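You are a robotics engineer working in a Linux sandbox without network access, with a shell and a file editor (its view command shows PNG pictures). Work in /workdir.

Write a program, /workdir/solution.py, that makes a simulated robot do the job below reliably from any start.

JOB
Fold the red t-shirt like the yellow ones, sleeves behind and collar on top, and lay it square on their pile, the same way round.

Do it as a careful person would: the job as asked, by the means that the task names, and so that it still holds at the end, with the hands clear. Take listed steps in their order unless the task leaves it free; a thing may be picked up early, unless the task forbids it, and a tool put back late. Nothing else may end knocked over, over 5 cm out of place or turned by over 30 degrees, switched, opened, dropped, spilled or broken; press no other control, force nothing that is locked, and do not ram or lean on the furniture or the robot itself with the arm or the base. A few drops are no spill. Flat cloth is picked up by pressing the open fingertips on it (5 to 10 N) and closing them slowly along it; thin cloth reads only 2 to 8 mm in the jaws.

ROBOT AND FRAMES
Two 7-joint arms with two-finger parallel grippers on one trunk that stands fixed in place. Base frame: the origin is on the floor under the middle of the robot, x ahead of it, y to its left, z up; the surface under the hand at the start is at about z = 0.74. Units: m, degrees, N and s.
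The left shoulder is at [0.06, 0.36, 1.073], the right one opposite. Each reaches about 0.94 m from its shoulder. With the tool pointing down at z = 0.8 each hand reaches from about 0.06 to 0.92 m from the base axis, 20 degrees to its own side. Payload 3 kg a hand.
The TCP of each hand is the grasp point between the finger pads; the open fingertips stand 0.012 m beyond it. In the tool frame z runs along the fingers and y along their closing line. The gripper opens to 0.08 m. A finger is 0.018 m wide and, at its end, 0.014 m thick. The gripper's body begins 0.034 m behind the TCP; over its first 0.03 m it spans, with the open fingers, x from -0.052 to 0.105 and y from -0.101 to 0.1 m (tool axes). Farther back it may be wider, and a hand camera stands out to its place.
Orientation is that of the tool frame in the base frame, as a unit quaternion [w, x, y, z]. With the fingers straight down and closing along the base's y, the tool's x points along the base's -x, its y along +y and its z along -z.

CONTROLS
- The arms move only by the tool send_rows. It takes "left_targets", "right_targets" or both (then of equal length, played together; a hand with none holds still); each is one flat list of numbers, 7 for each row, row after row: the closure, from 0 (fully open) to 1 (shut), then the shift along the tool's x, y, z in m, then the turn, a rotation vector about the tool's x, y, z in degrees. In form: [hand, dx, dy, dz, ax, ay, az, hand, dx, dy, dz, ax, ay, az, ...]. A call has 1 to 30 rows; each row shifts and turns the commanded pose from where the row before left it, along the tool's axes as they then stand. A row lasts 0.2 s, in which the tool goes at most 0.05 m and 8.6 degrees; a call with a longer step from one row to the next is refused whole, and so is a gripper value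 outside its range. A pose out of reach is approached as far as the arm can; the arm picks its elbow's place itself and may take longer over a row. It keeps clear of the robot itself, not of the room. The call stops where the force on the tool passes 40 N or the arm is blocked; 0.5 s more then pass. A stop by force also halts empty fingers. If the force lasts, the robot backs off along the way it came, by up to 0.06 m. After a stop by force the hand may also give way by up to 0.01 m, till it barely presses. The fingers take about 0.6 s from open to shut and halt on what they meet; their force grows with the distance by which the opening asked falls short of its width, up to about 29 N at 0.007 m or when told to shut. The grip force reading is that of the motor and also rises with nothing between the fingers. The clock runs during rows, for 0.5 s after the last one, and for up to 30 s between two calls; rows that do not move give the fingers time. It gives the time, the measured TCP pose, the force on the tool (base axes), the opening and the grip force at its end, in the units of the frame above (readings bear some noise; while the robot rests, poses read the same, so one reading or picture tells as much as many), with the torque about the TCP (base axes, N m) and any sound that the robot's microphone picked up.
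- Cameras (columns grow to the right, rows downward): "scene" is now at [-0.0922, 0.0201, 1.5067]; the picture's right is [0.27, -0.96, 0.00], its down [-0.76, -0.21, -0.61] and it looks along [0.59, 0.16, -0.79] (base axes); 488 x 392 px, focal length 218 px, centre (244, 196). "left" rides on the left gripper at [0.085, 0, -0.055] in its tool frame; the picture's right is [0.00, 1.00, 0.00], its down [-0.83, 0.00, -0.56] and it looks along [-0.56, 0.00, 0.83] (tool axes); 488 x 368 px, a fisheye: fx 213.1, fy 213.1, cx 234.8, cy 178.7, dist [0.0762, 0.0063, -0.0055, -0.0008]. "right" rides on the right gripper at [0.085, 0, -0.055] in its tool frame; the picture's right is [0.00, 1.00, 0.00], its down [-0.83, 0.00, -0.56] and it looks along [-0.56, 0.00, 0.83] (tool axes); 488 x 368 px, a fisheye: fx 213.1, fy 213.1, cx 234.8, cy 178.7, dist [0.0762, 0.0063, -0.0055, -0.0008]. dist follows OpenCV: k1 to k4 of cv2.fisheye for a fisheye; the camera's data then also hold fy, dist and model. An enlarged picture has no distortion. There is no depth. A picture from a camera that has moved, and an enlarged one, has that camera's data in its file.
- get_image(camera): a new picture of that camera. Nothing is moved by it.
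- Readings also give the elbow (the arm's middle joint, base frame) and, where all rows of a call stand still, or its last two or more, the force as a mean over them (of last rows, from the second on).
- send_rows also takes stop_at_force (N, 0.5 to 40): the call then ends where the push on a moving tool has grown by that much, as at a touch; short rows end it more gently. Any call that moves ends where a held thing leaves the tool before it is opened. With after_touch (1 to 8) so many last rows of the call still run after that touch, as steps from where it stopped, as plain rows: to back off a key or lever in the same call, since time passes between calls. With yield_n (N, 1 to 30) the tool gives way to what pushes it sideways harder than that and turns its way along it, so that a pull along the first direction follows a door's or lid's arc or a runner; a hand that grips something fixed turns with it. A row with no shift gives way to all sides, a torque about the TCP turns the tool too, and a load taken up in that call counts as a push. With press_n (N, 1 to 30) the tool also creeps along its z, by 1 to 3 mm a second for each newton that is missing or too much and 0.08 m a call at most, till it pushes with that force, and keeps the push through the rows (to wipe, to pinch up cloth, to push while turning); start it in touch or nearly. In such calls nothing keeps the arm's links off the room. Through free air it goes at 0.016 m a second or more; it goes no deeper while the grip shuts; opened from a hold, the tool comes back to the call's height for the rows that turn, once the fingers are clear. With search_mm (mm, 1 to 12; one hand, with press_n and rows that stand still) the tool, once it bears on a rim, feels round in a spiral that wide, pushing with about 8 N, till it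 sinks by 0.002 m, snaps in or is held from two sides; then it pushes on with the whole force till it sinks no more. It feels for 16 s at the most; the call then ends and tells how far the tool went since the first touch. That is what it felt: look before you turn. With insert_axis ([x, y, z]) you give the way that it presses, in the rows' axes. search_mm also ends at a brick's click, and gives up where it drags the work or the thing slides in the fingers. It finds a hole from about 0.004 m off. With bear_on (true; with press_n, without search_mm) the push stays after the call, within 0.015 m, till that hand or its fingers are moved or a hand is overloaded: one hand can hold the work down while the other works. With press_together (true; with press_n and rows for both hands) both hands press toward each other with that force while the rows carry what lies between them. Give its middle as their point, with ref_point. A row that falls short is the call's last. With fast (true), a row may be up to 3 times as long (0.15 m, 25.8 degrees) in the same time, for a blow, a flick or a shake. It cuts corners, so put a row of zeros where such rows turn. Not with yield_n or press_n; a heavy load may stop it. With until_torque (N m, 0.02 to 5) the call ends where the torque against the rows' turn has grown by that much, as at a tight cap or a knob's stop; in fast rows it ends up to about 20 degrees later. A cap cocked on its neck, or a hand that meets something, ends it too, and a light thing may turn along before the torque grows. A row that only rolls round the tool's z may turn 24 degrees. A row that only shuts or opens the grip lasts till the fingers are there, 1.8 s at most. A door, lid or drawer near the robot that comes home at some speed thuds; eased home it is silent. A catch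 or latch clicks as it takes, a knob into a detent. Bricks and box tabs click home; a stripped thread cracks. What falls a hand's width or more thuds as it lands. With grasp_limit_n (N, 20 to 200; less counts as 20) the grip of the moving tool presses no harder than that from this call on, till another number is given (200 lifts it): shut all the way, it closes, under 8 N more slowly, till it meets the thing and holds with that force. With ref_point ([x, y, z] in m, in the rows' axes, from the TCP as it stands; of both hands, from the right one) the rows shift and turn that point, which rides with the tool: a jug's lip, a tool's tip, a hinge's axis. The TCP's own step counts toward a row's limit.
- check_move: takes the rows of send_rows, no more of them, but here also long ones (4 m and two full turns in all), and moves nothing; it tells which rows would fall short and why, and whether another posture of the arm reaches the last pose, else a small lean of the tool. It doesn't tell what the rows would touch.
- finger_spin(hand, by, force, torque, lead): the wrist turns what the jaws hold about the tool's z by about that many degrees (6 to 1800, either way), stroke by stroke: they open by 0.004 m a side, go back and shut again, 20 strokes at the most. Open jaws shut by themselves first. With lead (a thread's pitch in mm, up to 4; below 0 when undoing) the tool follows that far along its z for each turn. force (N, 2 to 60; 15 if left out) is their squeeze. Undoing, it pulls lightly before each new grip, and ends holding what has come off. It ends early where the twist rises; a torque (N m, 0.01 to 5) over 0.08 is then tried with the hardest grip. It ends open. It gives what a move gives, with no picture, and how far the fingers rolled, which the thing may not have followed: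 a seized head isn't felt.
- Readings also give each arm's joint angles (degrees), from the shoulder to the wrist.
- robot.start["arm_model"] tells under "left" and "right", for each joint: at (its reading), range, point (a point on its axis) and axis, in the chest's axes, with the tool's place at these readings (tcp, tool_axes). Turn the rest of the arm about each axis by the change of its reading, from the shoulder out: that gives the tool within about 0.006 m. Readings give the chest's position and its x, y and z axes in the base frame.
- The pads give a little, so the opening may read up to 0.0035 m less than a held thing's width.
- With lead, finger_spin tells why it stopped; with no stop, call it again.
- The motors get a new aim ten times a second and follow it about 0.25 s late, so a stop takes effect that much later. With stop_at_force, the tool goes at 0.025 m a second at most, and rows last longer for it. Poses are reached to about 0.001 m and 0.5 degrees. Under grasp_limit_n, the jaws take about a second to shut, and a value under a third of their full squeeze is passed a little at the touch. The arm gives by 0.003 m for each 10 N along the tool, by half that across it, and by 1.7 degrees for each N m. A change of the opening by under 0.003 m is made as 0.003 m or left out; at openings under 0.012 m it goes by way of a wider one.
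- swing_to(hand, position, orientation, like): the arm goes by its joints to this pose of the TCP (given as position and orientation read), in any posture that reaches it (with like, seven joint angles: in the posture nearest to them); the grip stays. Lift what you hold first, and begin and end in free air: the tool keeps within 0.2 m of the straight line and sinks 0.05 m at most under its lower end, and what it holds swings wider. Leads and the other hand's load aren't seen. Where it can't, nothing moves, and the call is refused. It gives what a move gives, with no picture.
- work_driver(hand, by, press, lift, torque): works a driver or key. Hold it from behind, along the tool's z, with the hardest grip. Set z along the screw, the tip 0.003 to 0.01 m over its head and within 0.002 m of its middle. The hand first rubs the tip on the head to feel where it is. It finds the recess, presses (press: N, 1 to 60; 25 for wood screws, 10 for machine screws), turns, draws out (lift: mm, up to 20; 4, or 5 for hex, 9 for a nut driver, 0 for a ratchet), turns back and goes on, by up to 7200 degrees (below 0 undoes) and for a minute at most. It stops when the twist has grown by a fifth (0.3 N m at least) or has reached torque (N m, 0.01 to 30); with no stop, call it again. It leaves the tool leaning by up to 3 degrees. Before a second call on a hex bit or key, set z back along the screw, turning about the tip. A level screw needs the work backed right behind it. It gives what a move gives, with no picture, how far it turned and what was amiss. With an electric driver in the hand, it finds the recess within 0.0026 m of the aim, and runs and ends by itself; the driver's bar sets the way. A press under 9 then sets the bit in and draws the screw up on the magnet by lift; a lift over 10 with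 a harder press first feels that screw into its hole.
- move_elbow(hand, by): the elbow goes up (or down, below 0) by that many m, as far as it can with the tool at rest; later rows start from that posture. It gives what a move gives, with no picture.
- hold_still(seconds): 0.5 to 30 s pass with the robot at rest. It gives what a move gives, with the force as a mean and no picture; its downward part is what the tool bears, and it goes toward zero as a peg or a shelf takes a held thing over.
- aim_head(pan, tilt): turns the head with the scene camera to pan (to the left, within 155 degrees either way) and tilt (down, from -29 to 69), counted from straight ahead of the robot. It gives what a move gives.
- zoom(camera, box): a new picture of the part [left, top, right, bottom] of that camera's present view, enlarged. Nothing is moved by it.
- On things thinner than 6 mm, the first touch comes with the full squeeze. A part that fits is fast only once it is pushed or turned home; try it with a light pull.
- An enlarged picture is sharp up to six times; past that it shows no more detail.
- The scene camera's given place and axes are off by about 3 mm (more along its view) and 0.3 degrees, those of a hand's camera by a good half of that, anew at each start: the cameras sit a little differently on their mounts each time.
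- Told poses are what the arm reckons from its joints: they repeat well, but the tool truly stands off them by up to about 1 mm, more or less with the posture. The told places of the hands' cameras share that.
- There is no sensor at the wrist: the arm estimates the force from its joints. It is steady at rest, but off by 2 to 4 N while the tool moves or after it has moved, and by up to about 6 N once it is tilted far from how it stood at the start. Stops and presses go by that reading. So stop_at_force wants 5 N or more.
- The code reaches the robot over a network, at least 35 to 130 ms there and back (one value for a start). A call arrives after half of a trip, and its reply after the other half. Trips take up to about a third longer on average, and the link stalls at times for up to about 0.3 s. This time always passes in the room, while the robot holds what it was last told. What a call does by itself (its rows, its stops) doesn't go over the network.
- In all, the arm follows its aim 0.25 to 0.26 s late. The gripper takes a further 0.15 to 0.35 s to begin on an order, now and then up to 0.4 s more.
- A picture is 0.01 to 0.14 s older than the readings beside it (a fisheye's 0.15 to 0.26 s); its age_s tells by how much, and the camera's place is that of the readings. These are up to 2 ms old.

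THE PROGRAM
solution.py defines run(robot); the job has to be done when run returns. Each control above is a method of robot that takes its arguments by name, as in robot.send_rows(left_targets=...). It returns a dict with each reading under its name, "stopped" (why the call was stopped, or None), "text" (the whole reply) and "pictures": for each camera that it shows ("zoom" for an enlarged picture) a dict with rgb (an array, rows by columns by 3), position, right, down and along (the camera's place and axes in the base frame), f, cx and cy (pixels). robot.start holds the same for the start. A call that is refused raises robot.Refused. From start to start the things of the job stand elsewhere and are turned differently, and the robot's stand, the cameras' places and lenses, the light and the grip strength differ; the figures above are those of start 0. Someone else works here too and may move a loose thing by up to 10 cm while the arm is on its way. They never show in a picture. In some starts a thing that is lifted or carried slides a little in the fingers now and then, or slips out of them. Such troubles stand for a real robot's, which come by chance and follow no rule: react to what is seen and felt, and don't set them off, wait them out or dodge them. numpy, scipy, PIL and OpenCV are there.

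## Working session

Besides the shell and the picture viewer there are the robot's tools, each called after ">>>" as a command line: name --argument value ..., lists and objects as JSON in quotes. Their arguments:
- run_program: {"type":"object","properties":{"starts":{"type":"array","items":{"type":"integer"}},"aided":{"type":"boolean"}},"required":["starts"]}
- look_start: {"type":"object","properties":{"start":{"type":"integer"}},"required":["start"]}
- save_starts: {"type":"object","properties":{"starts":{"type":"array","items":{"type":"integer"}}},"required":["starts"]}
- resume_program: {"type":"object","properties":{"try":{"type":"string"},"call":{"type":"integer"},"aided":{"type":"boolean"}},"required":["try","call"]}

Start 0 reads:
time: 0.0
left_position: [0.4706, 0.3066, 0.9951]
left_orientation: [0.0, -0.002, 1.0, 0.0]
left_force: [0.0, 0.0, 0.0]
left_ft_torque: [0.0, 0.0, 0.0]
left_width: 0.0799
left_grip_force: 0.0
left_joint angles: [2.7, -17.0, 4.8, 149.2, 1.9, 47.8, 6.1]
left_elbow: [0.0461, 0.3541, 1.399]
right_position: [0.6654, -0.2094, 1.037]
right_orientation: [0.0, 0.0, 1.0, 0.0]
right_force: [0.0, 0.0, 0.0]
right_ft_torque: [0.0, 0.0, 0.0]
right_width: 0.0799
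right_grip_force: 0.1
right_joint angles: [9.8, 14.7, 4.6, 104.3, -1.3, 61.0, 14.8]
right_elbow: [0.216, -0.326, 1.358]
chest position: [-0.0001, -0.0, 1.0729]
chest axes: [[1.0, 0.0004, 0.0], [-0.0004, 1.0, 0.0], [0.0, 0.0, 1.0]]
head pan, tilt: [15.7, 52.6]
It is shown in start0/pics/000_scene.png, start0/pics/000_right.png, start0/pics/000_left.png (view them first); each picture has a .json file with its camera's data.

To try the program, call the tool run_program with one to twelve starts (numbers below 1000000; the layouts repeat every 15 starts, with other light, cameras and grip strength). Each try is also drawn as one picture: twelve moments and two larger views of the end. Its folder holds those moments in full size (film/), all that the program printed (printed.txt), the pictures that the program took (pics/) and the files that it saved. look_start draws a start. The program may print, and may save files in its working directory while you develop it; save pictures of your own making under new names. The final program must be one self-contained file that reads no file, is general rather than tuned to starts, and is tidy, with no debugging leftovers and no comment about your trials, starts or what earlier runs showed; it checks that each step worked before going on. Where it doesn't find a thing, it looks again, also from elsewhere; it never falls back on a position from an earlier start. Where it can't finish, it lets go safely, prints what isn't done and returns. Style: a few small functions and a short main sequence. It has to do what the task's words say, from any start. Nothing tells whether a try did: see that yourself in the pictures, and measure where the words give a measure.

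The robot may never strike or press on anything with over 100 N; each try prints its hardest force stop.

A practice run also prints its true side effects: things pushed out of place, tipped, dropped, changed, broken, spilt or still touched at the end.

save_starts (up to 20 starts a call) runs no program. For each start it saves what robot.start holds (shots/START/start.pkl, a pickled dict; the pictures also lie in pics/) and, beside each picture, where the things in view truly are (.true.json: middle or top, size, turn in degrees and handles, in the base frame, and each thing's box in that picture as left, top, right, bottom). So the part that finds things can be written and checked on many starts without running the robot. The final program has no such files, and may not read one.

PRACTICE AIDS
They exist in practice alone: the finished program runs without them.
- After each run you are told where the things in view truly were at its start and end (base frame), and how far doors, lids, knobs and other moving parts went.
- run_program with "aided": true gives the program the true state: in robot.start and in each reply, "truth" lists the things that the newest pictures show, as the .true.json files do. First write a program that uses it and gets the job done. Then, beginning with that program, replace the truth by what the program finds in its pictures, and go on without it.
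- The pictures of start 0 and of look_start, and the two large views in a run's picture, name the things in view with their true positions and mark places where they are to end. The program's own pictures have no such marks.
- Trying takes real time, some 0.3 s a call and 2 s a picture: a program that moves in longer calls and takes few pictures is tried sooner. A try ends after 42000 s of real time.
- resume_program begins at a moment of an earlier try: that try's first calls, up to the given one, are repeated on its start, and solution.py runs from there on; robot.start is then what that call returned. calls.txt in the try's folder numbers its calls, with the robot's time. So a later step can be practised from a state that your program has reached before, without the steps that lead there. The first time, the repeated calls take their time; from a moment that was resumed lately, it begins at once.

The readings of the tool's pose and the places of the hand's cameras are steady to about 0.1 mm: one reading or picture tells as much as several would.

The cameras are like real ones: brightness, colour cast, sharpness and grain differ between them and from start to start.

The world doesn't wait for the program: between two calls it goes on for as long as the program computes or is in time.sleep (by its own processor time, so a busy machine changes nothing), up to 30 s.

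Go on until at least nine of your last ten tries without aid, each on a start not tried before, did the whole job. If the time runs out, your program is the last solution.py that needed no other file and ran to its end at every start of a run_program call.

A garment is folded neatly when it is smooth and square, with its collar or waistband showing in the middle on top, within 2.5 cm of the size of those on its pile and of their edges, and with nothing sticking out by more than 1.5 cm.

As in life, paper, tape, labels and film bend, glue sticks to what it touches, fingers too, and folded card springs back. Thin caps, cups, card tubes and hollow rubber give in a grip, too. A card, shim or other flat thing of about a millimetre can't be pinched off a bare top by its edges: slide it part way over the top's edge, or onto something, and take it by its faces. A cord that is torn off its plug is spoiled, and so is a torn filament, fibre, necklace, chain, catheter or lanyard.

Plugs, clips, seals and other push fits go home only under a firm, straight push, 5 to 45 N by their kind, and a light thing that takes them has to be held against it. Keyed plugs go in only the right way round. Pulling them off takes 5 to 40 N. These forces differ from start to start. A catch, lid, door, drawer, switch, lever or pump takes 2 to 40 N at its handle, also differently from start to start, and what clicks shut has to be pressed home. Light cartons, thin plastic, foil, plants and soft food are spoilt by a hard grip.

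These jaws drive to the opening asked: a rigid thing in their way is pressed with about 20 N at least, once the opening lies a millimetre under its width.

```bash
cd /workdir; ls -laR . | head -50; cat start0/pics/*.json; nproc; free -g; python3 -c "import cv2, numpy, scipy; print(cv2.__version__, numpy.__version__, scipy.__version__)"
```

```text
.:
total 16
drwxr-xr-x  4 agent agent 4096 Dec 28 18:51 .
drwxr-xr-x 22 root  root  4096 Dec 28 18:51 ..
drwxr-xr-x  2 agent agent 4096 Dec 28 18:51 pics
drwxr-xr-x  3 agent agent 4096 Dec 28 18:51 start0

./pics:
total 8
drwxr-xr-x 2 agent agent 4096 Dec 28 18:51 .
drwxr-xr-x 4 agent agent 4096 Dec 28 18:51 ..

./start0:
total 12
drwxr-xr-x 3 agent agent 4096 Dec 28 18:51 .
drwxr-xr-x 4 agent agent 4096 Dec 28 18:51 ..
drwxr-xr-x 2 agent agent 4096 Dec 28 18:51 pics

./start0/pics:
total 788
drwxr-xr-x 2 agent agent   4096 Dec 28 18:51 .
drwxr-xr-x 3 agent agent   4096 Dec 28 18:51 ..
-rw-r--r-- 1 agent agent    272 Jan  1  1970 000_left.json
-rw-r--r-- 1 agent agent 255911 Jan  1  1970 000_left.png
-rw-r--r-- 1 agent agent    271 Jan  1  1970 000_right.json
-rw-r--r-- 1 agent agent 242198 Jan  1  1970 000_right.png
-rw-r--r-- 1 agent agent    199 Jan  1  1970 000_scene.json
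-rw-r--r-- 1 agent agent 280596 Jan  1  1970 000_scene.png
{"position": [0.386, 0.3062, 1.0505], "right": [-0.0035, 1.0, -0.0003], "down": [0.8274, 0.0031, 0.5616], "along": [0.5616, 0.0018, -0.8274], "f": 213.1, "cx": 234.8, "cy": 178.7, "fy": 213.1, "dist": [0.0762, 0.0063, -0.0055, -0.0008], "model": "fisheye", "age_s": 0.216}{"position": [0.5799, -0.2088, 1.0907], "right": [-0.0012, 1.0, 0.0002], "down": [0.827, 0.0008, 0.5622], "along": [0.5622, 0.0008, -0.827], "f": 213.1, "cx": 234.8, "cy": 178.7, "fy": 213.1, "dist": [0.0762, 0.0063, -0.0055, -0.0008], "model": "fisheye", "age_s": 0.217}{"position": [-0.0922, 0.0201, 1.5067], "right": [0.2706, -0.9627, 0.0], "down": [-0.7643, -0.2148, -0.6081], "along": [0.5854, 0.1645, -0.7939], "f": 217.9, "cx": 244.0, "cy": 196.0, "age_s": 0.051}2
               total        used        free      shared  buff/cache   available
Mem:               3           0           3           0           0           3
Swap:              0           0           0
4.12.0 2.3.5 1.16.1
```

View /workdir/start0/pics/000_scene.png

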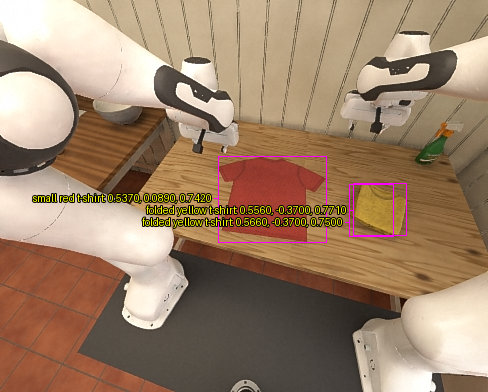

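View /workdir/start0/pics/000_left.png

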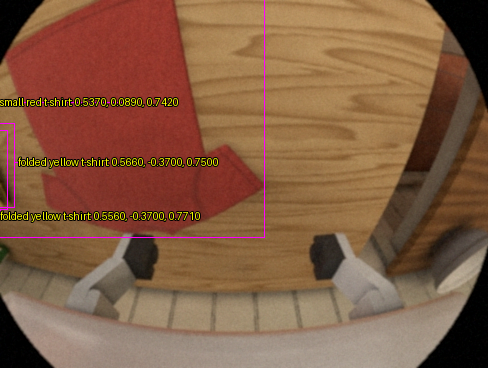

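View /workdir/start0/pics/000_right.png

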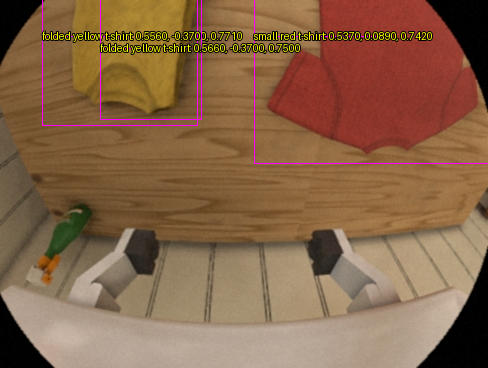

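>>> save_starts --starts '[0,1,2,3,4,5,6,7,8,9,10,11,12,13,14]'

```text
shots/0: start.pkl, pics/000_scene.true.json, pics/000_right.true.json, pics/000_left.true.json
shots/1: start.pkl, pics/000_scene.true.json, pics/000_right.true.json, pics/000_left.true.json
shots/2: start.pkl, pics/000_scene.true.json, pics/000_right.true.json, pics/000_left.true.json
shots/3: start.pkl, pics/000_scene.true.json, pics/000_right.true.json, pics/000_left.true.json
shots/4: start.pkl, pics/000_scene.true.json, pics/000_right.true.json, pics/000_left.true.json
shots/5: start.pkl, pics/000_scene.true.json, pics/000_right.true.json, pics/000_left.true.json
shots/6: start.pkl, pics/000_scene.true.json, pics/000_right.true.json, pics/000_left.true.json
shots/7: start.pkl, pics/000_scene.true.json, pics/000_right.true.json, pics/000_left.true.json
shots/8: start.pkl, pics/000_scene.true.json, pics/000_right.true.json, pics/000_left.true.json
shots/9: start.pkl, pics/000_scene.true.json, pics/000_right.true.json, pics/000_left.true.json
shots/10: start.pkl, pics/000_scene.true.json, pics/000_right.true.json, pics/000_left.true.json
shots/11: start.pkl, pics/000_scene.true.json, pics/000_right.true.json, pics/000_left.true.json
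shots/12: start.pkl, pics/000_scene.true.json, pics/000_right.true.json, pics/000_left.true.json
shots/13: start.pkl, pics/000_scene.true.json, pics/000_right.true.json, pics/000_left.true.json
shots/14: start.pkl, pics/000_scene.true.json, pics/000_right.true.json, pics/000_left.true.json
```

>>> look_start --start 1

```text
time: 0.0
left_position: [0.6193, 0.283, 1.041]
left_orientation: [0.0, 0.0, 1.0, 0.0]
left_force: [0.0, 0.0, 0.0]
left_ft_torque: [0.0, 0.0, 0.0]
left_width: 0.08
left_grip_force: 0.1
left_joint angles: [5.2, 4.5, 2.7, 117.5, -0.2, 58.0, 8.0]
left_elbow: [0.166, 0.3462, 1.382]
right_position: [0.4877, -0.1888, 0.9797]
right_orientation: [-0.001, 0.001, 1.0, 0.0]
right_force: [0.0, 0.0, 0.0]
right_ft_torque: [0.0, 0.0, 0.0]
right_width: 0.08
right_grip_force: 0.1
right_joint angles: [17.1, -7.4, 4.8, 141.8, 0.9, 45.6, 21.3]
right_elbow: [0.0969, -0.3409, 1.3968]
chest position: [0.0002, -0.0001, 1.0729]
chest axes: [[1.0, 0.0, 0.0], [0.0, 1.0, 0.0], [0.0, 0.0, 1.0]]
head pan, tilt: [15.1, 60.6]
pictures: runs/002_start1/pics/000_scene.png, runs/002_start1/pics/000_right.png, runs/002_start1/pics/000_left.png
```

```bash
cd /workdir; for i in $(seq 0 14); do echo "== $i"; cat shots/$i/pics/000_scene.true.json; echo; done; python3 -c "
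import pickle
d=pickle.load(open('shots/0/start.pkl','rb'))
for k,v in d.items():
    if k=='pictures':
        for c,p in v.items(): print(c,{a:(b if a!='rgb' else b.shape) for a,b in p.items()})
    else: print(k,repr(v))
"
```

```text
== 0
{"time_s": 0.0, "things": [{"name": "small red t-shirt", "centre": [0.537, 0.089, 0.742], "corners": [[0.287, 0.225, 0.742], [0.328, -0.105, 0.742], [0.682, -0.147, 0.743], [0.62, 0.354, 0.743]], "top_z": 0.748, "own_corners": [[0.328, -0.105, 0.742], [0.287, 0.225, 0.742], [0.62, 0.354, 0.743], [0.682, -0.147, 0.743]], "lies_open": 1.0, "neck": [0.738, 0.114, 0.742], "box": [218, 156, 326, 242]}, {"name": "folded yellow t-shirt", "centre": [0.556, -0.37, 0.771], "size": [0.189, 0.229, 0.021], "yaw": -105.0, "tilt": 0, "foot_top_z": [0.761, 0.782], "box": [353, 183, 406, 235]}, {"name": "folded yellow t-shirt", "centre": [0.566, -0.37, 0.75], "size": [0.189, 0.229, 0.021], "yaw": -107.0, "tilt": 0, "foot_top_z": [0.738, 0.762], "box": [349, 184, 393, 236]}]}
== 1
{"time_s": 0.0, "things": [{"name": "small red t-shirt", "centre": [0.494, 0.025, 0.742], "corners": [[0.241, -0.106, 0.742], [0.571, -0.241, 0.743], [0.644, 0.258, 0.743], [0.289, 0.223, 0.742]], "top_z": 0.748, "own_corners": [[0.241, -0.106, 0.742], [0.289, 0.223, 0.742], [0.644, 0.258, 0.743], [0.571, -0.241, 0.743]], "lies_open": 1.0, "neck": [0.695, -0.004, 0.742], "box": [219, 122, 353, 228]}, {"name": "folded yellow t-shirt", "centre": [0.403, -0.41, 0.771], "size": [0.189, 0.229, 0.021], "yaw": -74.0, "tilt": 0, "foot_top_z": [0.761, 0.782], "box": [370, 178, 439, 236]}, {"name": "folded yellow t-shirt", "centre": [0.413, -0.398, 0.75], "size": [0.189, 0.229, 0.021], "yaw": -77.0, "tilt": 0, "foot_top_z": [0.738, 0.762], "box": [366, 179, 427, 236]}]}
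== 2
{"time_s": 0.0, "things": [{"name": "small red t-shirt", "centre": [0.553, -0.068, 0.742], "corners": [[0.319, 0.095, 0.742], [0.325, -0.238, 0.742], [0.672, -0.318, 0.743], [0.663, 0.187, 0.743]], "top_z": 0.748, "own_corners": [[0.325, -0.238, 0.742], [0.319, 0.095, 0.742], [0.663, 0.187, 0.743], [0.672, -0.318, 0.743]], "lies_open": 1.0, "neck": [0.756, -0.064, 0.742], "box": [179, 147, 296, 238]}, {"name": "folded yellow t-shirt", "centre": [0.497, -0.513, 0.771], "size": [0.189, 0.229, 0.021], "yaw": -85.0, "tilt": 0, "foot_top_z": [0.761, 0.782], "box": [323, 160, 385, 205]}, {"name": "folded yellow t-shirt", "centre": [0.509, -0.505, 0.75], "size": [0.189, 0.229, 0.021], "yaw": -87.0, "tilt": 0, "foot_top_z": [0.738, 0.762], "box": [321, 168, 380, 207]}]}
== 3
{"time_s": 0.0, "things": [{"name": "small red t-shirt", "centre": [0.502, 0.029, 0.742], "corners": [[0.249, 0.16, 0.742], [0.297, -0.17, 0.742], [0.653, -0.204, 0.743], [0.579, 0.295, 0.743]], "top_z": 0.748, "own_corners": [[0.297, -0.17, 0.742], [0.249, 0.16, 0.742], [0.579, 0.295, 0.743], [0.653, -0.204, 0.743]], "lies_open": 1.0, "neck": [0.703, 0.059, 0.742], "box": [187, 151, 298, 238]}, {"name": "folded yellow t-shirt", "centre": [0.521, -0.341, 0.771], "size": [0.189, 0.229, 0.021], "yaw": -80.0, "tilt": 0, "foot_top_z": [0.761, 0.782], "box": [306, 163, 361, 205]}, {"name": "folded yellow t-shirt", "centre": [0.532, -0.329, 0.75], "size": [0.189, 0.229, 0.021], "yaw": -82.0, "tilt": 0, "foot_top_z": [0.738, 0.762], "box": [304, 170, 355, 207]}]}
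== 4
{"time_s": 0.0, "things": [{"name": "small red t-shirt", "centre": [0.522, 0.0, 0.742], "corners": [[0.264, -0.121, 0.742], [0.589, -0.269, 0.743], [0.681, 0.227, 0.743], [0.325, 0.206, 0.742]], "top_z": 0.748, "own_corners": [[0.264, -0.121, 0.742], [0.325, 0.206, 0.742], [0.681, 0.227, 0.743], [0.589, -0.269, 0.743]], "lies_open": 1.0, "neck": [0.721, -0.037, 0.742], "box": [199, 159, 296, 235]}, {"name": "folded yellow t-shirt", "centre": [0.432, -0.544, 0.771], "size": [0.189, 0.229, 0.021], "yaw": -83.0, "tilt": 0, "foot_top_z": [0.761, 0.782], "box": [334, 182, 388, 222]}, {"name": "folded yellow t-shirt", "centre": [0.443, -0.534, 0.75], "size": [0.189, 0.229, 0.021], "yaw": -86.0, "tilt": 0, "foot_top_z": [0.738, 0.762], "box": [331, 185, 381, 223]}]}
== 5
{"time_s": 0.0, "things": [{"name": "small red t-shirt", "centre": [0.526, -0.022, 0.742], "corners": [[0.281, 0.123, 0.742], [0.31, -0.209, 0.742], [0.663, -0.263, 0.743], [0.618, 0.239, 0.743]], "top_z": 0.748, "own_corners": [[0.31, -0.209, 0.742], [0.281, 0.123, 0.742], [0.618, 0.239, 0.743], [0.663, -0.263, 0.743]], "lies_open": 1.0, "neck": [0.728, -0.004, 0.742], "box": [194, 152, 310, 241]}, {"name": "folded yellow t-shirt", "centre": [0.569, -0.475, 0.771], "size": [0.189, 0.229, 0.021], "yaw": -80.0, "tilt": 0, "foot_top_z": [0.761, 0.782], "box": [336, 160, 395, 202]}, {"name": "folded yellow t-shirt", "centre": [0.58, -0.463, 0.75], "size": [0.189, 0.229, 0.021], "yaw": -83.0, "tilt": 0, "foot_top_z": [0.738, 0.762], "box": [333, 166, 390, 204]}]}
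== 6
{"time_s": 0.0, "things": [{"name": "small red t-shirt", "centre": [0.565, 0.046, 0.742], "corners": [[0.314, 0.182, 0.742], [0.357, -0.149, 0.742], [0.711, -0.19, 0.743], [0.647, 0.311, 0.743]], "top_z": 0.748, "own_corners": [[0.357, -0.149, 0.742], [0.314, 0.182, 0.742], [0.647, 0.311, 0.743], [0.711, -0.19, 0.743]], "lies_open": 1.0, "neck": [0.766, 0.072, 0.742], "box": [185, 157, 291, 238]}, {"name": "folded yellow t-shirt", "centre": [0.403, -0.434, 0.771], "size": [0.189, 0.229, 0.021], "yaw": -78.0, "tilt": 0, "foot_top_z": [0.761, 0.782], "box": [329, 197, 394, 247]}, {"name": "folded yellow t-shirt", "centre": [0.413, -0.422, 0.75], "size": [0.189, 0.229, 0.021], "yaw": -80.0, "tilt": 0, "foot_top_z": [0.738, 0.762], "box": [327, 202, 386, 248]}]}
== 7
{"time_s": 0.0, "things": [{"name": "small red t-shirt", "centre": [0.547, -0.022, 0.742], "corners": [[0.268, 0.038, 0.742], [0.4, -0.267, 0.742], [0.752, -0.208, 0.743], [0.552, 0.255, 0.743]], "top_z": 0.748, "own_corners": [[0.4, -0.267, 0.742], [0.268, 0.038, 0.742], [0.552, 0.255, 0.743], [0.752, -0.208, 0.743]], "lies_open": 1.0, "neck": [0.733, 0.058, 0.742], "box": [179, 154, 287, 234]}, {"name": "folded yellow t-shirt", "centre": [0.44, -0.491, 0.771], "size": [0.189, 0.229, 0.021], "yaw": -66.0, "tilt": 0, "foot_top_z": [0.761, 0.782], "box": [305, 171, 359, 212]}, {"name": "folded yellow t-shirt", "centre": [0.447, -0.485, 0.75], "size": [0.189, 0.229, 0.021], "yaw": -68.0, "tilt": 0, "foot_top_z": [0.738, 0.762], "box": [303, 180, 340, 214]}]}
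== 8
{"time_s": 0.0, "things": [{"name": "small red t-shirt", "centre": [0.505, 0.008, 0.742], "corners": [[0.256, 0.147, 0.742], [0.294, -0.184, 0.742], [0.648, -0.23, 0.743], [0.591, 0.272, 0.743]], "top_z": 0.748, "own_corners": [[0.294, -0.184, 0.742], [0.256, 0.147, 0.742], [0.591, 0.272, 0.743], [0.648, -0.23, 0.743]], "lies_open": 1.0, "neck": [0.707, 0.031, 0.742], "box": [195, 154, 295, 232]}, {"name": "folded yellow t-shirt", "centre": [0.409, -0.464, 0.771], "size": [0.189, 0.229, 0.021], "yaw": -65.0, "tilt": 0, "foot_top_z": [0.761, 0.782], "box": [325, 181, 385, 228]}, {"name": "folded yellow t-shirt", "centre": [0.416, -0.459, 0.75], "size": [0.189, 0.229, 0.021], "yaw": -67.0, "tilt": 0, "foot_top_z": [0.738, 0.762], "box": [322, 189, 354, 229]}]}
== 9
{"time_s": 0.0, "things": [{"name": "small red t-shirt", "centre": [0.536, -0.095, 0.742], "corners": [[0.302, 0.068, 0.742], [0.307, -0.265, 0.742], [0.654, -0.346, 0.743], [0.647, 0.159, 0.743]], "top_z": 0.748, "own_corners": [[0.307, -0.265, 0.742], [0.302, 0.068, 0.742], [0.647, 0.159, 0.743], [0.654, -0.346, 0.743]], "lies_open": 1.0, "neck": [0.739, -0.092, 0.742], "box": [191, 163, 282, 234]}, {"name": "folded yellow t-shirt", "centre": [0.455, -0.49, 0.771], "size": [0.189, 0.229, 0.021], "yaw": -66.0, "tilt": 0, "foot_top_z": [0.761, 0.782], "box": [293, 173, 343, 211]}, {"name": "folded yellow t-shirt", "centre": [0.462, -0.483, 0.75], "size": [0.189, 0.229, 0.021], "yaw": -68.0, "tilt": 0, "foot_top_z": [0.738, 0.762], "box": [290, 183, 337, 213]}]}
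== 10
{"time_s": 0.0, "things": [{"name": "small red t-shirt", "centre": [0.539, -0.004, 0.742], "corners": [[0.301, -0.16, 0.742], [0.643, -0.261, 0.743], [0.665, 0.243, 0.743], [0.315, 0.172, 0.742]], "top_z": 0.748, "own_corners": [[0.301, -0.16, 0.742], [0.315, 0.172, 0.742], [0.665, 0.243, 0.743], [0.643, -0.261, 0.743]], "lies_open": 1.0, "neck": [0.742, -0.013, 0.742], "box": [184, 187, 292, 270]}, {"name": "folded yellow t-shirt", "centre": [0.395, -0.374, 0.771], "size": [0.189, 0.229, 0.021], "yaw": -108.0, "tilt": 0, "foot_top_z": [0.761, 0.782], "box": [309, 218, 357, 271]}, {"name": "folded yellow t-shirt", "centre": [0.404, -0.372, 0.75], "size": [0.189, 0.229, 0.021], "yaw": -111.0, "tilt": 0, "foot_top_z": [0.738, 0.762], "box": [305, 221, 351, 272]}]}
== 11
{"time_s": 0.0, "things": [{"name": "small red t-shirt", "centre": [0.506, 0.029, 0.742], "corners": [[0.253, -0.102, 0.742], [0.583, -0.237, 0.743], [0.656, 0.262, 0.743], [0.301, 0.228, 0.742]], "top_z": 0.748, "own_corners": [[0.253, -0.102, 0.742], [0.301, 0.228, 0.742], [0.656, 0.262, 0.743], [0.583, -0.237, 0.743]], "lies_open": 1.0, "neck": [0.707, 0.0, 0.742], "box": [208, 159, 306, 236]}, {"name": "folded yellow t-shirt", "centre": [0.439, -0.442, 0.771], "size": [0.189, 0.229, 0.021], "yaw": -121.0, "tilt": 0, "foot_top_z": [0.761, 0.782], "box": [327, 185, 377, 232]}, {"name": "folded yellow t-shirt", "centre": [0.448, -0.44, 0.75], "size": [0.189, 0.229, 0.021], "yaw": -124.0, "tilt": 0, "foot_top_z": [0.738, 0.762], "box": [324, 186, 359, 232]}]}
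== 12
{"time_s": 0.0, "things": [{"name": "small red t-shirt", "centre": [0.599, 0.054, 0.742], "corners": [[0.362, 0.212, 0.742], [0.374, -0.12, 0.742], [0.722, -0.194, 0.743], [0.705, 0.31, 0.743]], "top_z": 0.749, "own_corners": [[0.374, -0.12, 0.742], [0.362, 0.212, 0.742], [0.705, 0.31, 0.743], [0.722, -0.194, 0.743]], "lies_open": 1.0, "neck": [0.802, 0.061, 0.742], "box": [181, 142, 298, 225]}, {"name": "folded yellow t-shirt", "centre": [0.431, -0.438, 0.771], "size": [0.189, 0.229, 0.021], "yaw": -79.0, "tilt": 0, "foot_top_z": [0.761, 0.782], "box": [339, 185, 409, 238]}, {"name": "folded yellow t-shirt", "centre": [0.442, -0.425, 0.75], "size": [0.189, 0.229, 0.021], "yaw": -81.0, "tilt": 0, "foot_top_z": [0.738, 0.762], "box": [336, 190, 401, 240]}]}
== 13
{"time_s": 0.0, "things": [{"name": "small red t-shirt", "centre": [0.479, -0.087, 0.742], "corners": [[0.24, -0.242, 0.742], [0.581, -0.345, 0.743], [0.606, 0.159, 0.743], [0.256, 0.09, 0.742]], "top_z": 0.748, "own_corners": [[0.24, -0.242, 0.742], [0.256, 0.09, 0.742], [0.606, 0.159, 0.743], [0.581, -0.345, 0.743]], "lies_open": 1.0, "neck": [0.682, -0.097, 0.742], "box": [185, 158, 303, 252]}, {"name": "folded yellow t-shirt", "centre": [0.462, -0.485, 0.771], "size": [0.189, 0.229, 0.021], "yaw": -78.0, "tilt": 0, "foot_top_z": [0.761, 0.782], "box": [314, 165, 377, 212]}, {"name": "folded yellow t-shirt", "centre": [0.473, -0.473, 0.75], "size": [0.189, 0.229, 0.021], "yaw": -80.0, "tilt": 0, "foot_top_z": [0.738, 0.762], "box": [311, 176, 371, 214]}]}
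== 14
{"time_s": 0.0, "things": [{"name": "small red t-shirt", "centre": [0.52, 0.033, 0.742], "corners": [[0.283, -0.126, 0.742], [0.627, -0.223, 0.743], [0.643, 0.282, 0.743], [0.294, 0.207, 0.742]], "top_z": 0.748, "own_corners": [[0.283, -0.126, 0.742], [0.294, 0.207, 0.742], [0.643, 0.282, 0.743], [0.627, -0.223, 0.743]], "lies_open": 1.0, "neck": [0.723, 0.027, 0.742], "box": [206, 156, 306, 235]}, {"name": "folded yellow t-shirt", "centre": [0.565, -0.439, 0.771], "size": [0.189, 0.229, 0.021], "yaw": -111.0, "tilt": 0, "foot_top_z": [0.761, 0.782], "box": [330, 165, 375, 207]}, {"name": "folded yellow t-shirt", "centre": [0.574, -0.435, 0.75], "size": [0.189, 0.229, 0.021], "yaw": -114.0, "tilt": 0, "foot_top_z": [0.738, 0.762], "box": [327, 167, 364, 208]}]}
stopped None
text 'time: 0.0\nleft_position: [0.4706, 0.3066, 0.9951]\nleft_orientation: [0.0, -0.002, 1.0, 0.0]\nleft_force: [0.0, 0.0, 0.0]\nleft_ft_torque: [0.0, 0.0, 0.0]\nleft_width: 0.0799\nleft_grip_force: 0.0\nleft_joint angles: [2.7, -17.0, 4.8, 149.2, 1.9, 47.8, 6.1]\nleft_elbow: [0.0461, 0.3541, 1.399]\nright_position: [0.6654, -0.2094, 1.037]\nright_orientation: [0.0, 0.0, 1.0, 0.0]\nright_force: [0.0, 0.0, 0.0]\nright_ft_torque: [0.0, 0.0, 0.0]\nright_width: 0.0799\nright_grip_force: 0.1\nright_joint angles: [9.8, 14.7, 4.6, 104.3, -1.3, 61.0, 14.8]\nright_elbow: [0.216, -0.326, 1.358]\nchest position: [-0.0001, -0.0, 1.0729]\nchest axes: [[1.0, 0.0004, 0.0], [-0.0004, 1.0, 0.0], [0.0, 0.0, 1.0]]\nhead pan, tilt: [15.7, 52.6]'
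time 0.0
left_position [0.4706, 0.3066, 0.9951]
left_orientation [0.0, -0.002, 1.0, 0.0]
left_force [0.0, 0.0, 0.0]
left_ft_torque [0.0, 0.0, 0.0]
left_width 0.0799
left_grip_force 0.0
left_joint angles [2.7, -17.0, 4.8, 149.2, 1.9, 47.8, 6.1]
left_elbow [0.0461, 0.3541, 1.399]
right_position [0.6654, -0.2094, 1.037]
right_orientation [0.0, 0.0, 1.0, 0.0]
right_force [0.0, 0.0, 0.0]
right_ft_torque [0.0, 0.0, 0.0]
right_width 0.0799
right_grip_force 0.1
right_joint angles [9.8, 14.7, 4.6, 104.3, -1.3, 61.0, 14.8]
right_elbow [0.216, -0.326, 1.358]
chest position [-0.0001, -0.0, 1.0729]
chest axes [[1.0, 0.0004, 0.0], [-0.0004, 1.0, 0.0], [0.0, 0.0, 1.0]]
head pan, tilt [15.7, 52.6]
scene {'position': array([-0.0922,  0.0201,  1.5067]), 'right': array([ 0.2706, -0.9627,  0.    ]), 'down': array([-0.7643, -0.2148, -0.6081]), 'along': array([ 0.5854,  0.1645, -0.7939]), 'f': 217.9, 'cx': 244.0, 'cy': 196.0, 'age_s': 0.051, 'rgb': (392, 488, 3)}
right {'position': array([ 0.5799, -0.2088,  1.0907]), 'right': array([-1.2e-03,  1.0e+00,  2.0e-04]), 'down': array([8.270e-01, 8.000e-04, 5.622e-01]), 'along': array([ 5.622e-01,  8.000e-04, -8.270e-01]), 'f': 213.1, 'cx': 234.8, 'cy': 178.7, 'fy': 213.1, 'dist': array([ 0.0762,  0.0063, -0.0055, -0.0008]), 'model': 'fisheye', 'age_s': 0.217, 'rgb': (368, 488, 3)}
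left {'position': array([0.386 , 0.3062, 1.0505]), 'right': array([-3.5e-03,  1.0e+00, -3.0e-04]), 'down': array([0.8274, 0.0031, 0.5616]), 'along': array([ 0.5616,  0.0018, -0.8274]), 'f': 213.1, 'cx': 234.8, 'cy': 178.7, 'fy': 213.1, 'dist': array([ 0.0762,  0.0063, -0.0055, -0.0008]), 'model': 'fisheye', 'age_s': 0.216, 'rgb': (368, 488, 3)}
arm_model {'left': {'at': [2.67, -17.01, 4.78, 149.2, 1.89, 47.79, 6.13], 'range': [[-164.0, 164.0], [-99.0, 99.0], [-164.0, 164.0], [6.0, 174.0], [-164.0, 164.0], [-33.0, 179.0], [-209.0, 119.0]], 'point': [[0.06, 0.36, 0.0], [0.06, 0.36, 0.0], [-0.0323, 0.3643, 0.3022], [0.0459, 0.3538, 0.3262], [0.3835, 0.3157, 0.1292], [0.3835, 0.3157, 0.1292], [0.471, 0.3066, 0.0221]], 'axis': [[0.0, 0.0, -1.0], [0.0466, 0.9989, 0.0], [0.2922, -0.0136, -0.9563], [0.126, 0.9917, 0.0244], [-0.7364, 0.077, 0.6722], [0.104, 0.9946, -0.0001], [0.0005, 0.0, 1.0]], 'slides': [False, False, False, False, False, False, False], 'tcp': [0.4709, 0.3066, -0.0779], 'tool_axes': [[-1.0, -0.0028, 0.0005], [-0.0028, 1.0, 0.0], [-0.0005, 0.0, -1.0]]}, 'right': {'at': [9.75, 14.69, 4.59, 104.32, -1.33, 61.03, 14.82], 'range': [[-164.0, 164.0], [-99.0, 99.0], [-164.0, 164.0], [6.0, 174.0], [-164.0, 164.0], [-33.0, 179.0], [-209.0, 119.0]], 'point': [[0.06, -0.36, 0.0], [0.06, -0.36, 0.0], [0.139, -0.3464, 0.3057], [0.2162, -0.3265, 0.2848], [0.5801, -0.2321, 0.1711], [0.5801, -0.2321, 0.1711], [0.6652, -0.2095, 0.0641]], 'axis': [[0.0, 0.0, 1.0], [-0.1694, 0.9856, 0.0], [0.2499, 0.0429, 0.9673], [-0.2451, 0.9693, 0.0203], [0.8458, 0.224, -0.4842], [-0.256, 0.9667, 0.0], [0.0002, 0.0001, -1.0]], 'slides': [False, False, False, False, False, False, False], 'tcp': [0.6652, -0.2095, -0.0359], 'tool_axes': [[-1.0, -0.0003, -0.0002], [-0.0003, 1.0, 0.0001], [0.0002, 0.0001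, -1.0]]}}
```

```bash
cd /workdir; mkdir -p view; python3 -c "
import pickle, numpy as np, cv2
ims=[]
for i in range(15):
    d=pickle.load(open(f'shots/{i}/start.pkl','rb'))
    im=d['pictures']['scene']['rgb'].copy()
    cv2.putText(im,str(i),(5,25),0,0.9,(0,255,255),2)
    ims.append(im)
ims.append(ims[0]*0)
for k in range(2):
    a=ims[k*8:k*8+8]
    cv2.imwrite(f'view/scenes{k}.png',np.vstack([np.hstack(a[:4]),np.hstack(a[4:])])[...,::-1])
"
```

```text
(no output)
```

View /workdir/view/scenes0.png

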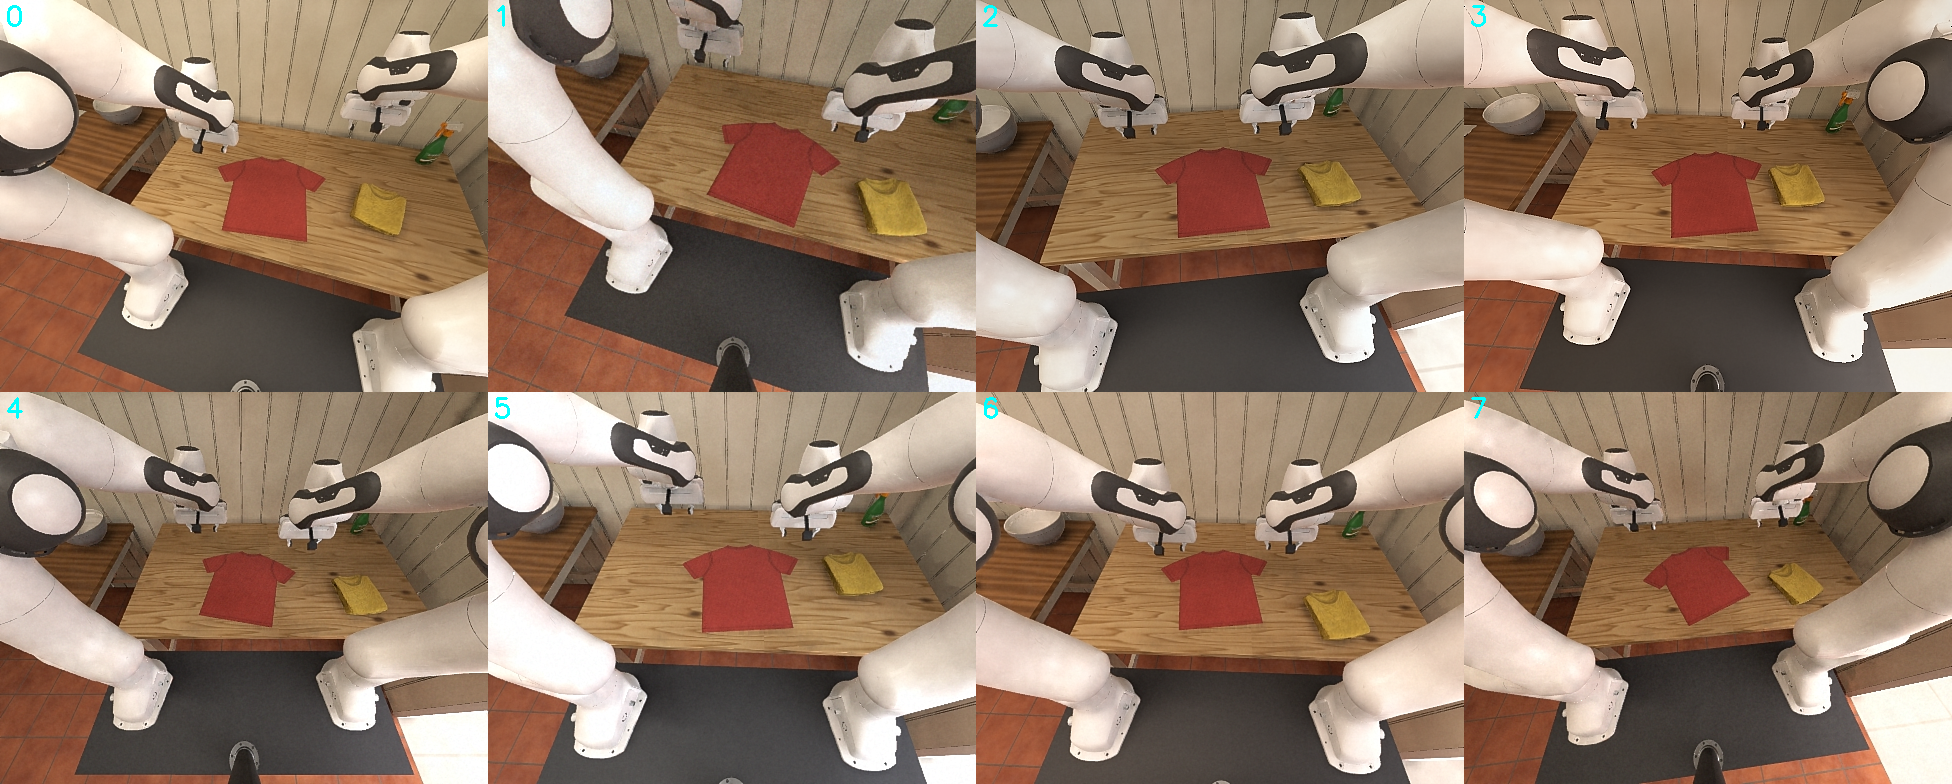

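View /workdir/view/scenes1.png

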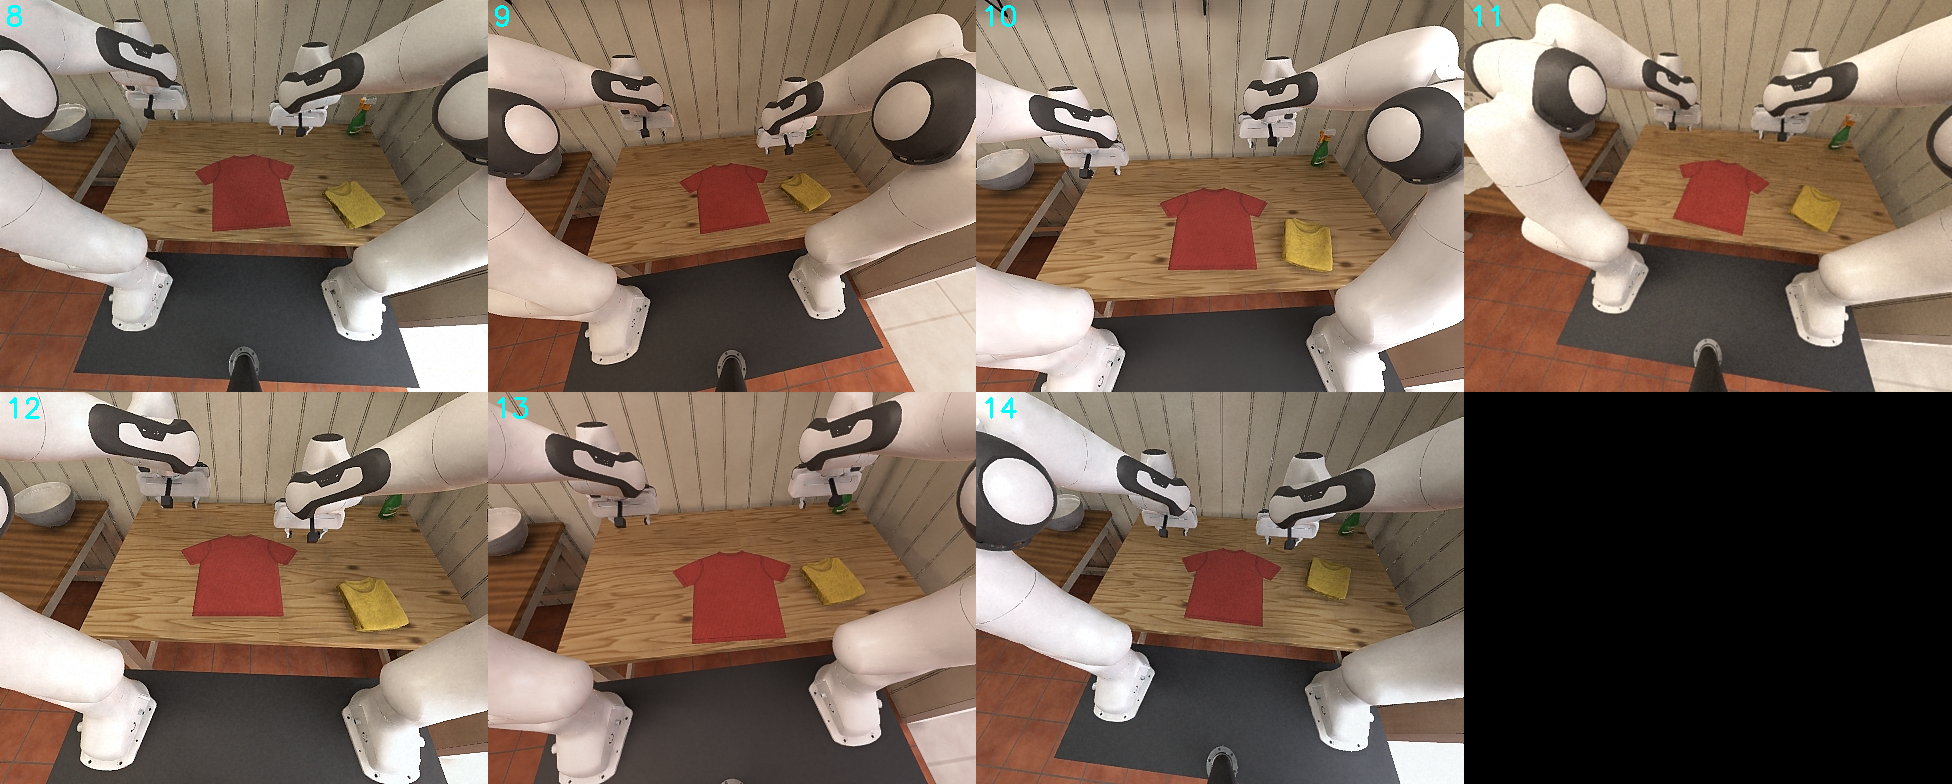

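```bash
cd /workdir; cat > solution.py <<'EOF'
import numpy as np, time
def run(robot):
    print(robot.start.get('truth'))
    r=robot.zoom(camera='scene', box=[205,135,345,255])
    print(r['text']); print({k:v for k,v in r['pictures']['zoom'].items() if k!='rgb'}, r['pictures']['zoom']['rgb'].shape)
    r=robot.zoom(camera='scene', box=[340,175,420,245])
    r=robot.zoom(camera='right', box=[330,90,450,190])
    print({k:v for k,v in r['pictures']['zoom'].items() if k!='rgb'}, r['pictures']['zoom']['rgb'].shape)
    r=robot.zoom(camera='right', box=[50,0,220,130])
    r=robot.send_rows(right_targets=[0,0.04,-0.03,0.02,0,0,0]*5)
    print(r['text']); print(r.keys(), r['pictures'].keys())
    r=robot.get_image(camera='right')
    print(r['text'])
EOF
```

```text
(no output)
```

>>> run_program --starts '[0]' --aided true

```text
start 0: the program crashed; ended at 1 s after 5 calls; force stops 0; side effects: none; picture: runs/003_start0/film.png
truly, at the start (base frame, m): small red t-shirt middle [0.537, 0.089, 0.742], its own corners (two of the hem, then the upper outer ends) [[0.328, -0.105, 0.742], [0.287, 0.225, 0.742], [0.62, 0.354, 0.743], [0.682, -0.147, 0.743]], the middle of its top edge [0.738, 0.114, 0.742], 100% lying open; folded yellow t-shirt middle [0.556, -0.37, 0.771], turned -105.0 degrees; folded yellow t-shirt middle [0.566, -0.37, 0.75], turned -107.0 degrees
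truly, at the end (base frame, m): small red t-shirt middle [0.537, 0.089, 0.742], its own corners (two of the hem, then the upper outer ends) [[0.328, -0.105, 0.742], [0.287, 0.225, 0.742], [0.62, 0.354, 0.743], [0.682, -0.147, 0.743]], the middle of its top edge [0.738, 0.114, 0.742], 100% lying open; folded yellow t-shirt middle [0.556, -0.37, 0.771], turned -105.0 degrees; folded yellow t-shirt middle [0.566, -0.37, 0.75], turned -107.0 degrees
[{'name': 'small red t-shirt', 'centre': [0.537, 0.089, 0.742], 'corners': [[0.287, 0.225, 0.742], [0.328, -0.105, 0.742], [0.682, -0.147, 0.743], [0.62, 0.354, 0.743]], 'top_z': 0.748, 'own_corners': [[0.328, -0.105, 0.742], [0.287, 0.225, 0.742], [0.62, 0.354, 0.743], [0.682, -0.147, 0.743]], 'lies_open': 1.0, 'neck': [0.738, 0.114, 0.742]}, {'name': 'folded yellow t-shirt', 'centre': [0.556, -0.37, 0.771], 'size': [0.189, 0.229, 0.021], 'yaw': -105.0, 'tilt': 0, 'foot_top_z': [0.761, 0.782]}, {'name': 'folded yellow t-shirt', 'centre': [0.566, -0.37, 0.75], 'size': [0.189, 0.229, 0.021], 'yaw': -107.0, 'tilt': 0, 'foot_top_z': [0.738, 0.762]}]
3.27 times; it has an f, cx and cy of its own
{'position': array([-0.0922,  0.0202,  1.5067]), 'right': array([ 0.2702, -0.9628,  0.    ]), 'down': array([-0.7643, -0.2146, -0.6081]), 'along': array([ 0.5854,  0.1643, -0.7939]), 'f': 711.9, 'cx': 142.7, 'cy': 199.3, 'age_s': 0.022} (392, 488, 3)
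{'position': array([ 0.5799, -0.2091,  1.0907]), 'right': array([-4.e-04,  1.e+00,  3.e-04]), 'down': array([8.269e-01, 1.000e-04, 5.624e-01]), 'along': array([ 5.624e-01,  5.000e-04, -8.269e-01]), 'f': 482.5, 'cx': -227.5, 'cy': 373.7, 'age_s': 0.198} (488, 488, 3)
Traceback (most recent call last):
  File "solution.py", line 10, in run
    r=robot.send_rows(right_targets=[0,0.04,-0.03,0.02,0,0,0]*5)
Refused: row 1 steps farther than a row can; nothing moved
```

```bash
cd /workdir; find runs/003_start0 -type f | head -50; cat runs/003_start0/calls.txt; python3 -c "
import cv2,glob,numpy as np
fs=sorted(glob.glob('runs/003_start0/pics/*zoom*.png'))
print(fs)
ims=[cv2.imread(f) for f in fs]
H=max(i.shape[0] for i in ims)
ims=[cv2.copyMakeBorder(i,0,H-i.shape[0],0,0,0) for i in ims]
cv2.imwrite('view/a.png',np.hstack(ims))
"
```

```text
runs/003_start0/film/01_0s.png
runs/003_start0/film/06_1s.png
runs/003_start0/film/03_0s.png
runs/003_start0/film/08_1s.png
runs/003_start0/film/11_1s.png
runs/003_start0/film/02_0s.png
runs/003_start0/film/00_0s.png
runs/003_start0/film/04_0s.png
runs/003_start0/film/07_1s.png
runs/003_start0/film/10_1s.png
runs/003_start0/film/05_0s.png
runs/003_start0/film/09_1s.png
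runs/003_start0/calls.txt
runs/003_start0/solution.py
runs/003_start0/printed.txt
runs/003_start0/pics/004_zoom.png
runs/003_start0/pics/000_scene.png
runs/003_start0/pics/003_zoom.json
runs/003_start0/pics/000_left.json
runs/003_start0/pics/000_left.png
runs/003_start0/pics/002_zoom.json
runs/003_start0/pics/000_scene.json
runs/003_start0/pics/000_right.png
runs/003_start0/pics/001_zoom.png
runs/003_start0/pics/001_zoom.json
runs/003_start0/pics/004_zoom.json
runs/003_start0/pics/003_zoom.png
runs/003_start0/pics/002_zoom.png
runs/003_start0/pics/000_right.json
runs/003_start0/film.png
1 0.1 s zoom
2 0.2 s zoom
3 0.3 s zoom
4 0.4 s zoom
['runs/003_start0/pics/001_zoom.png', 'runs/003_start0/pics/002_zoom.png', 'runs/003_start0/pics/003_zoom.png', 'runs/003_start0/pics/004_zoom.png']
```

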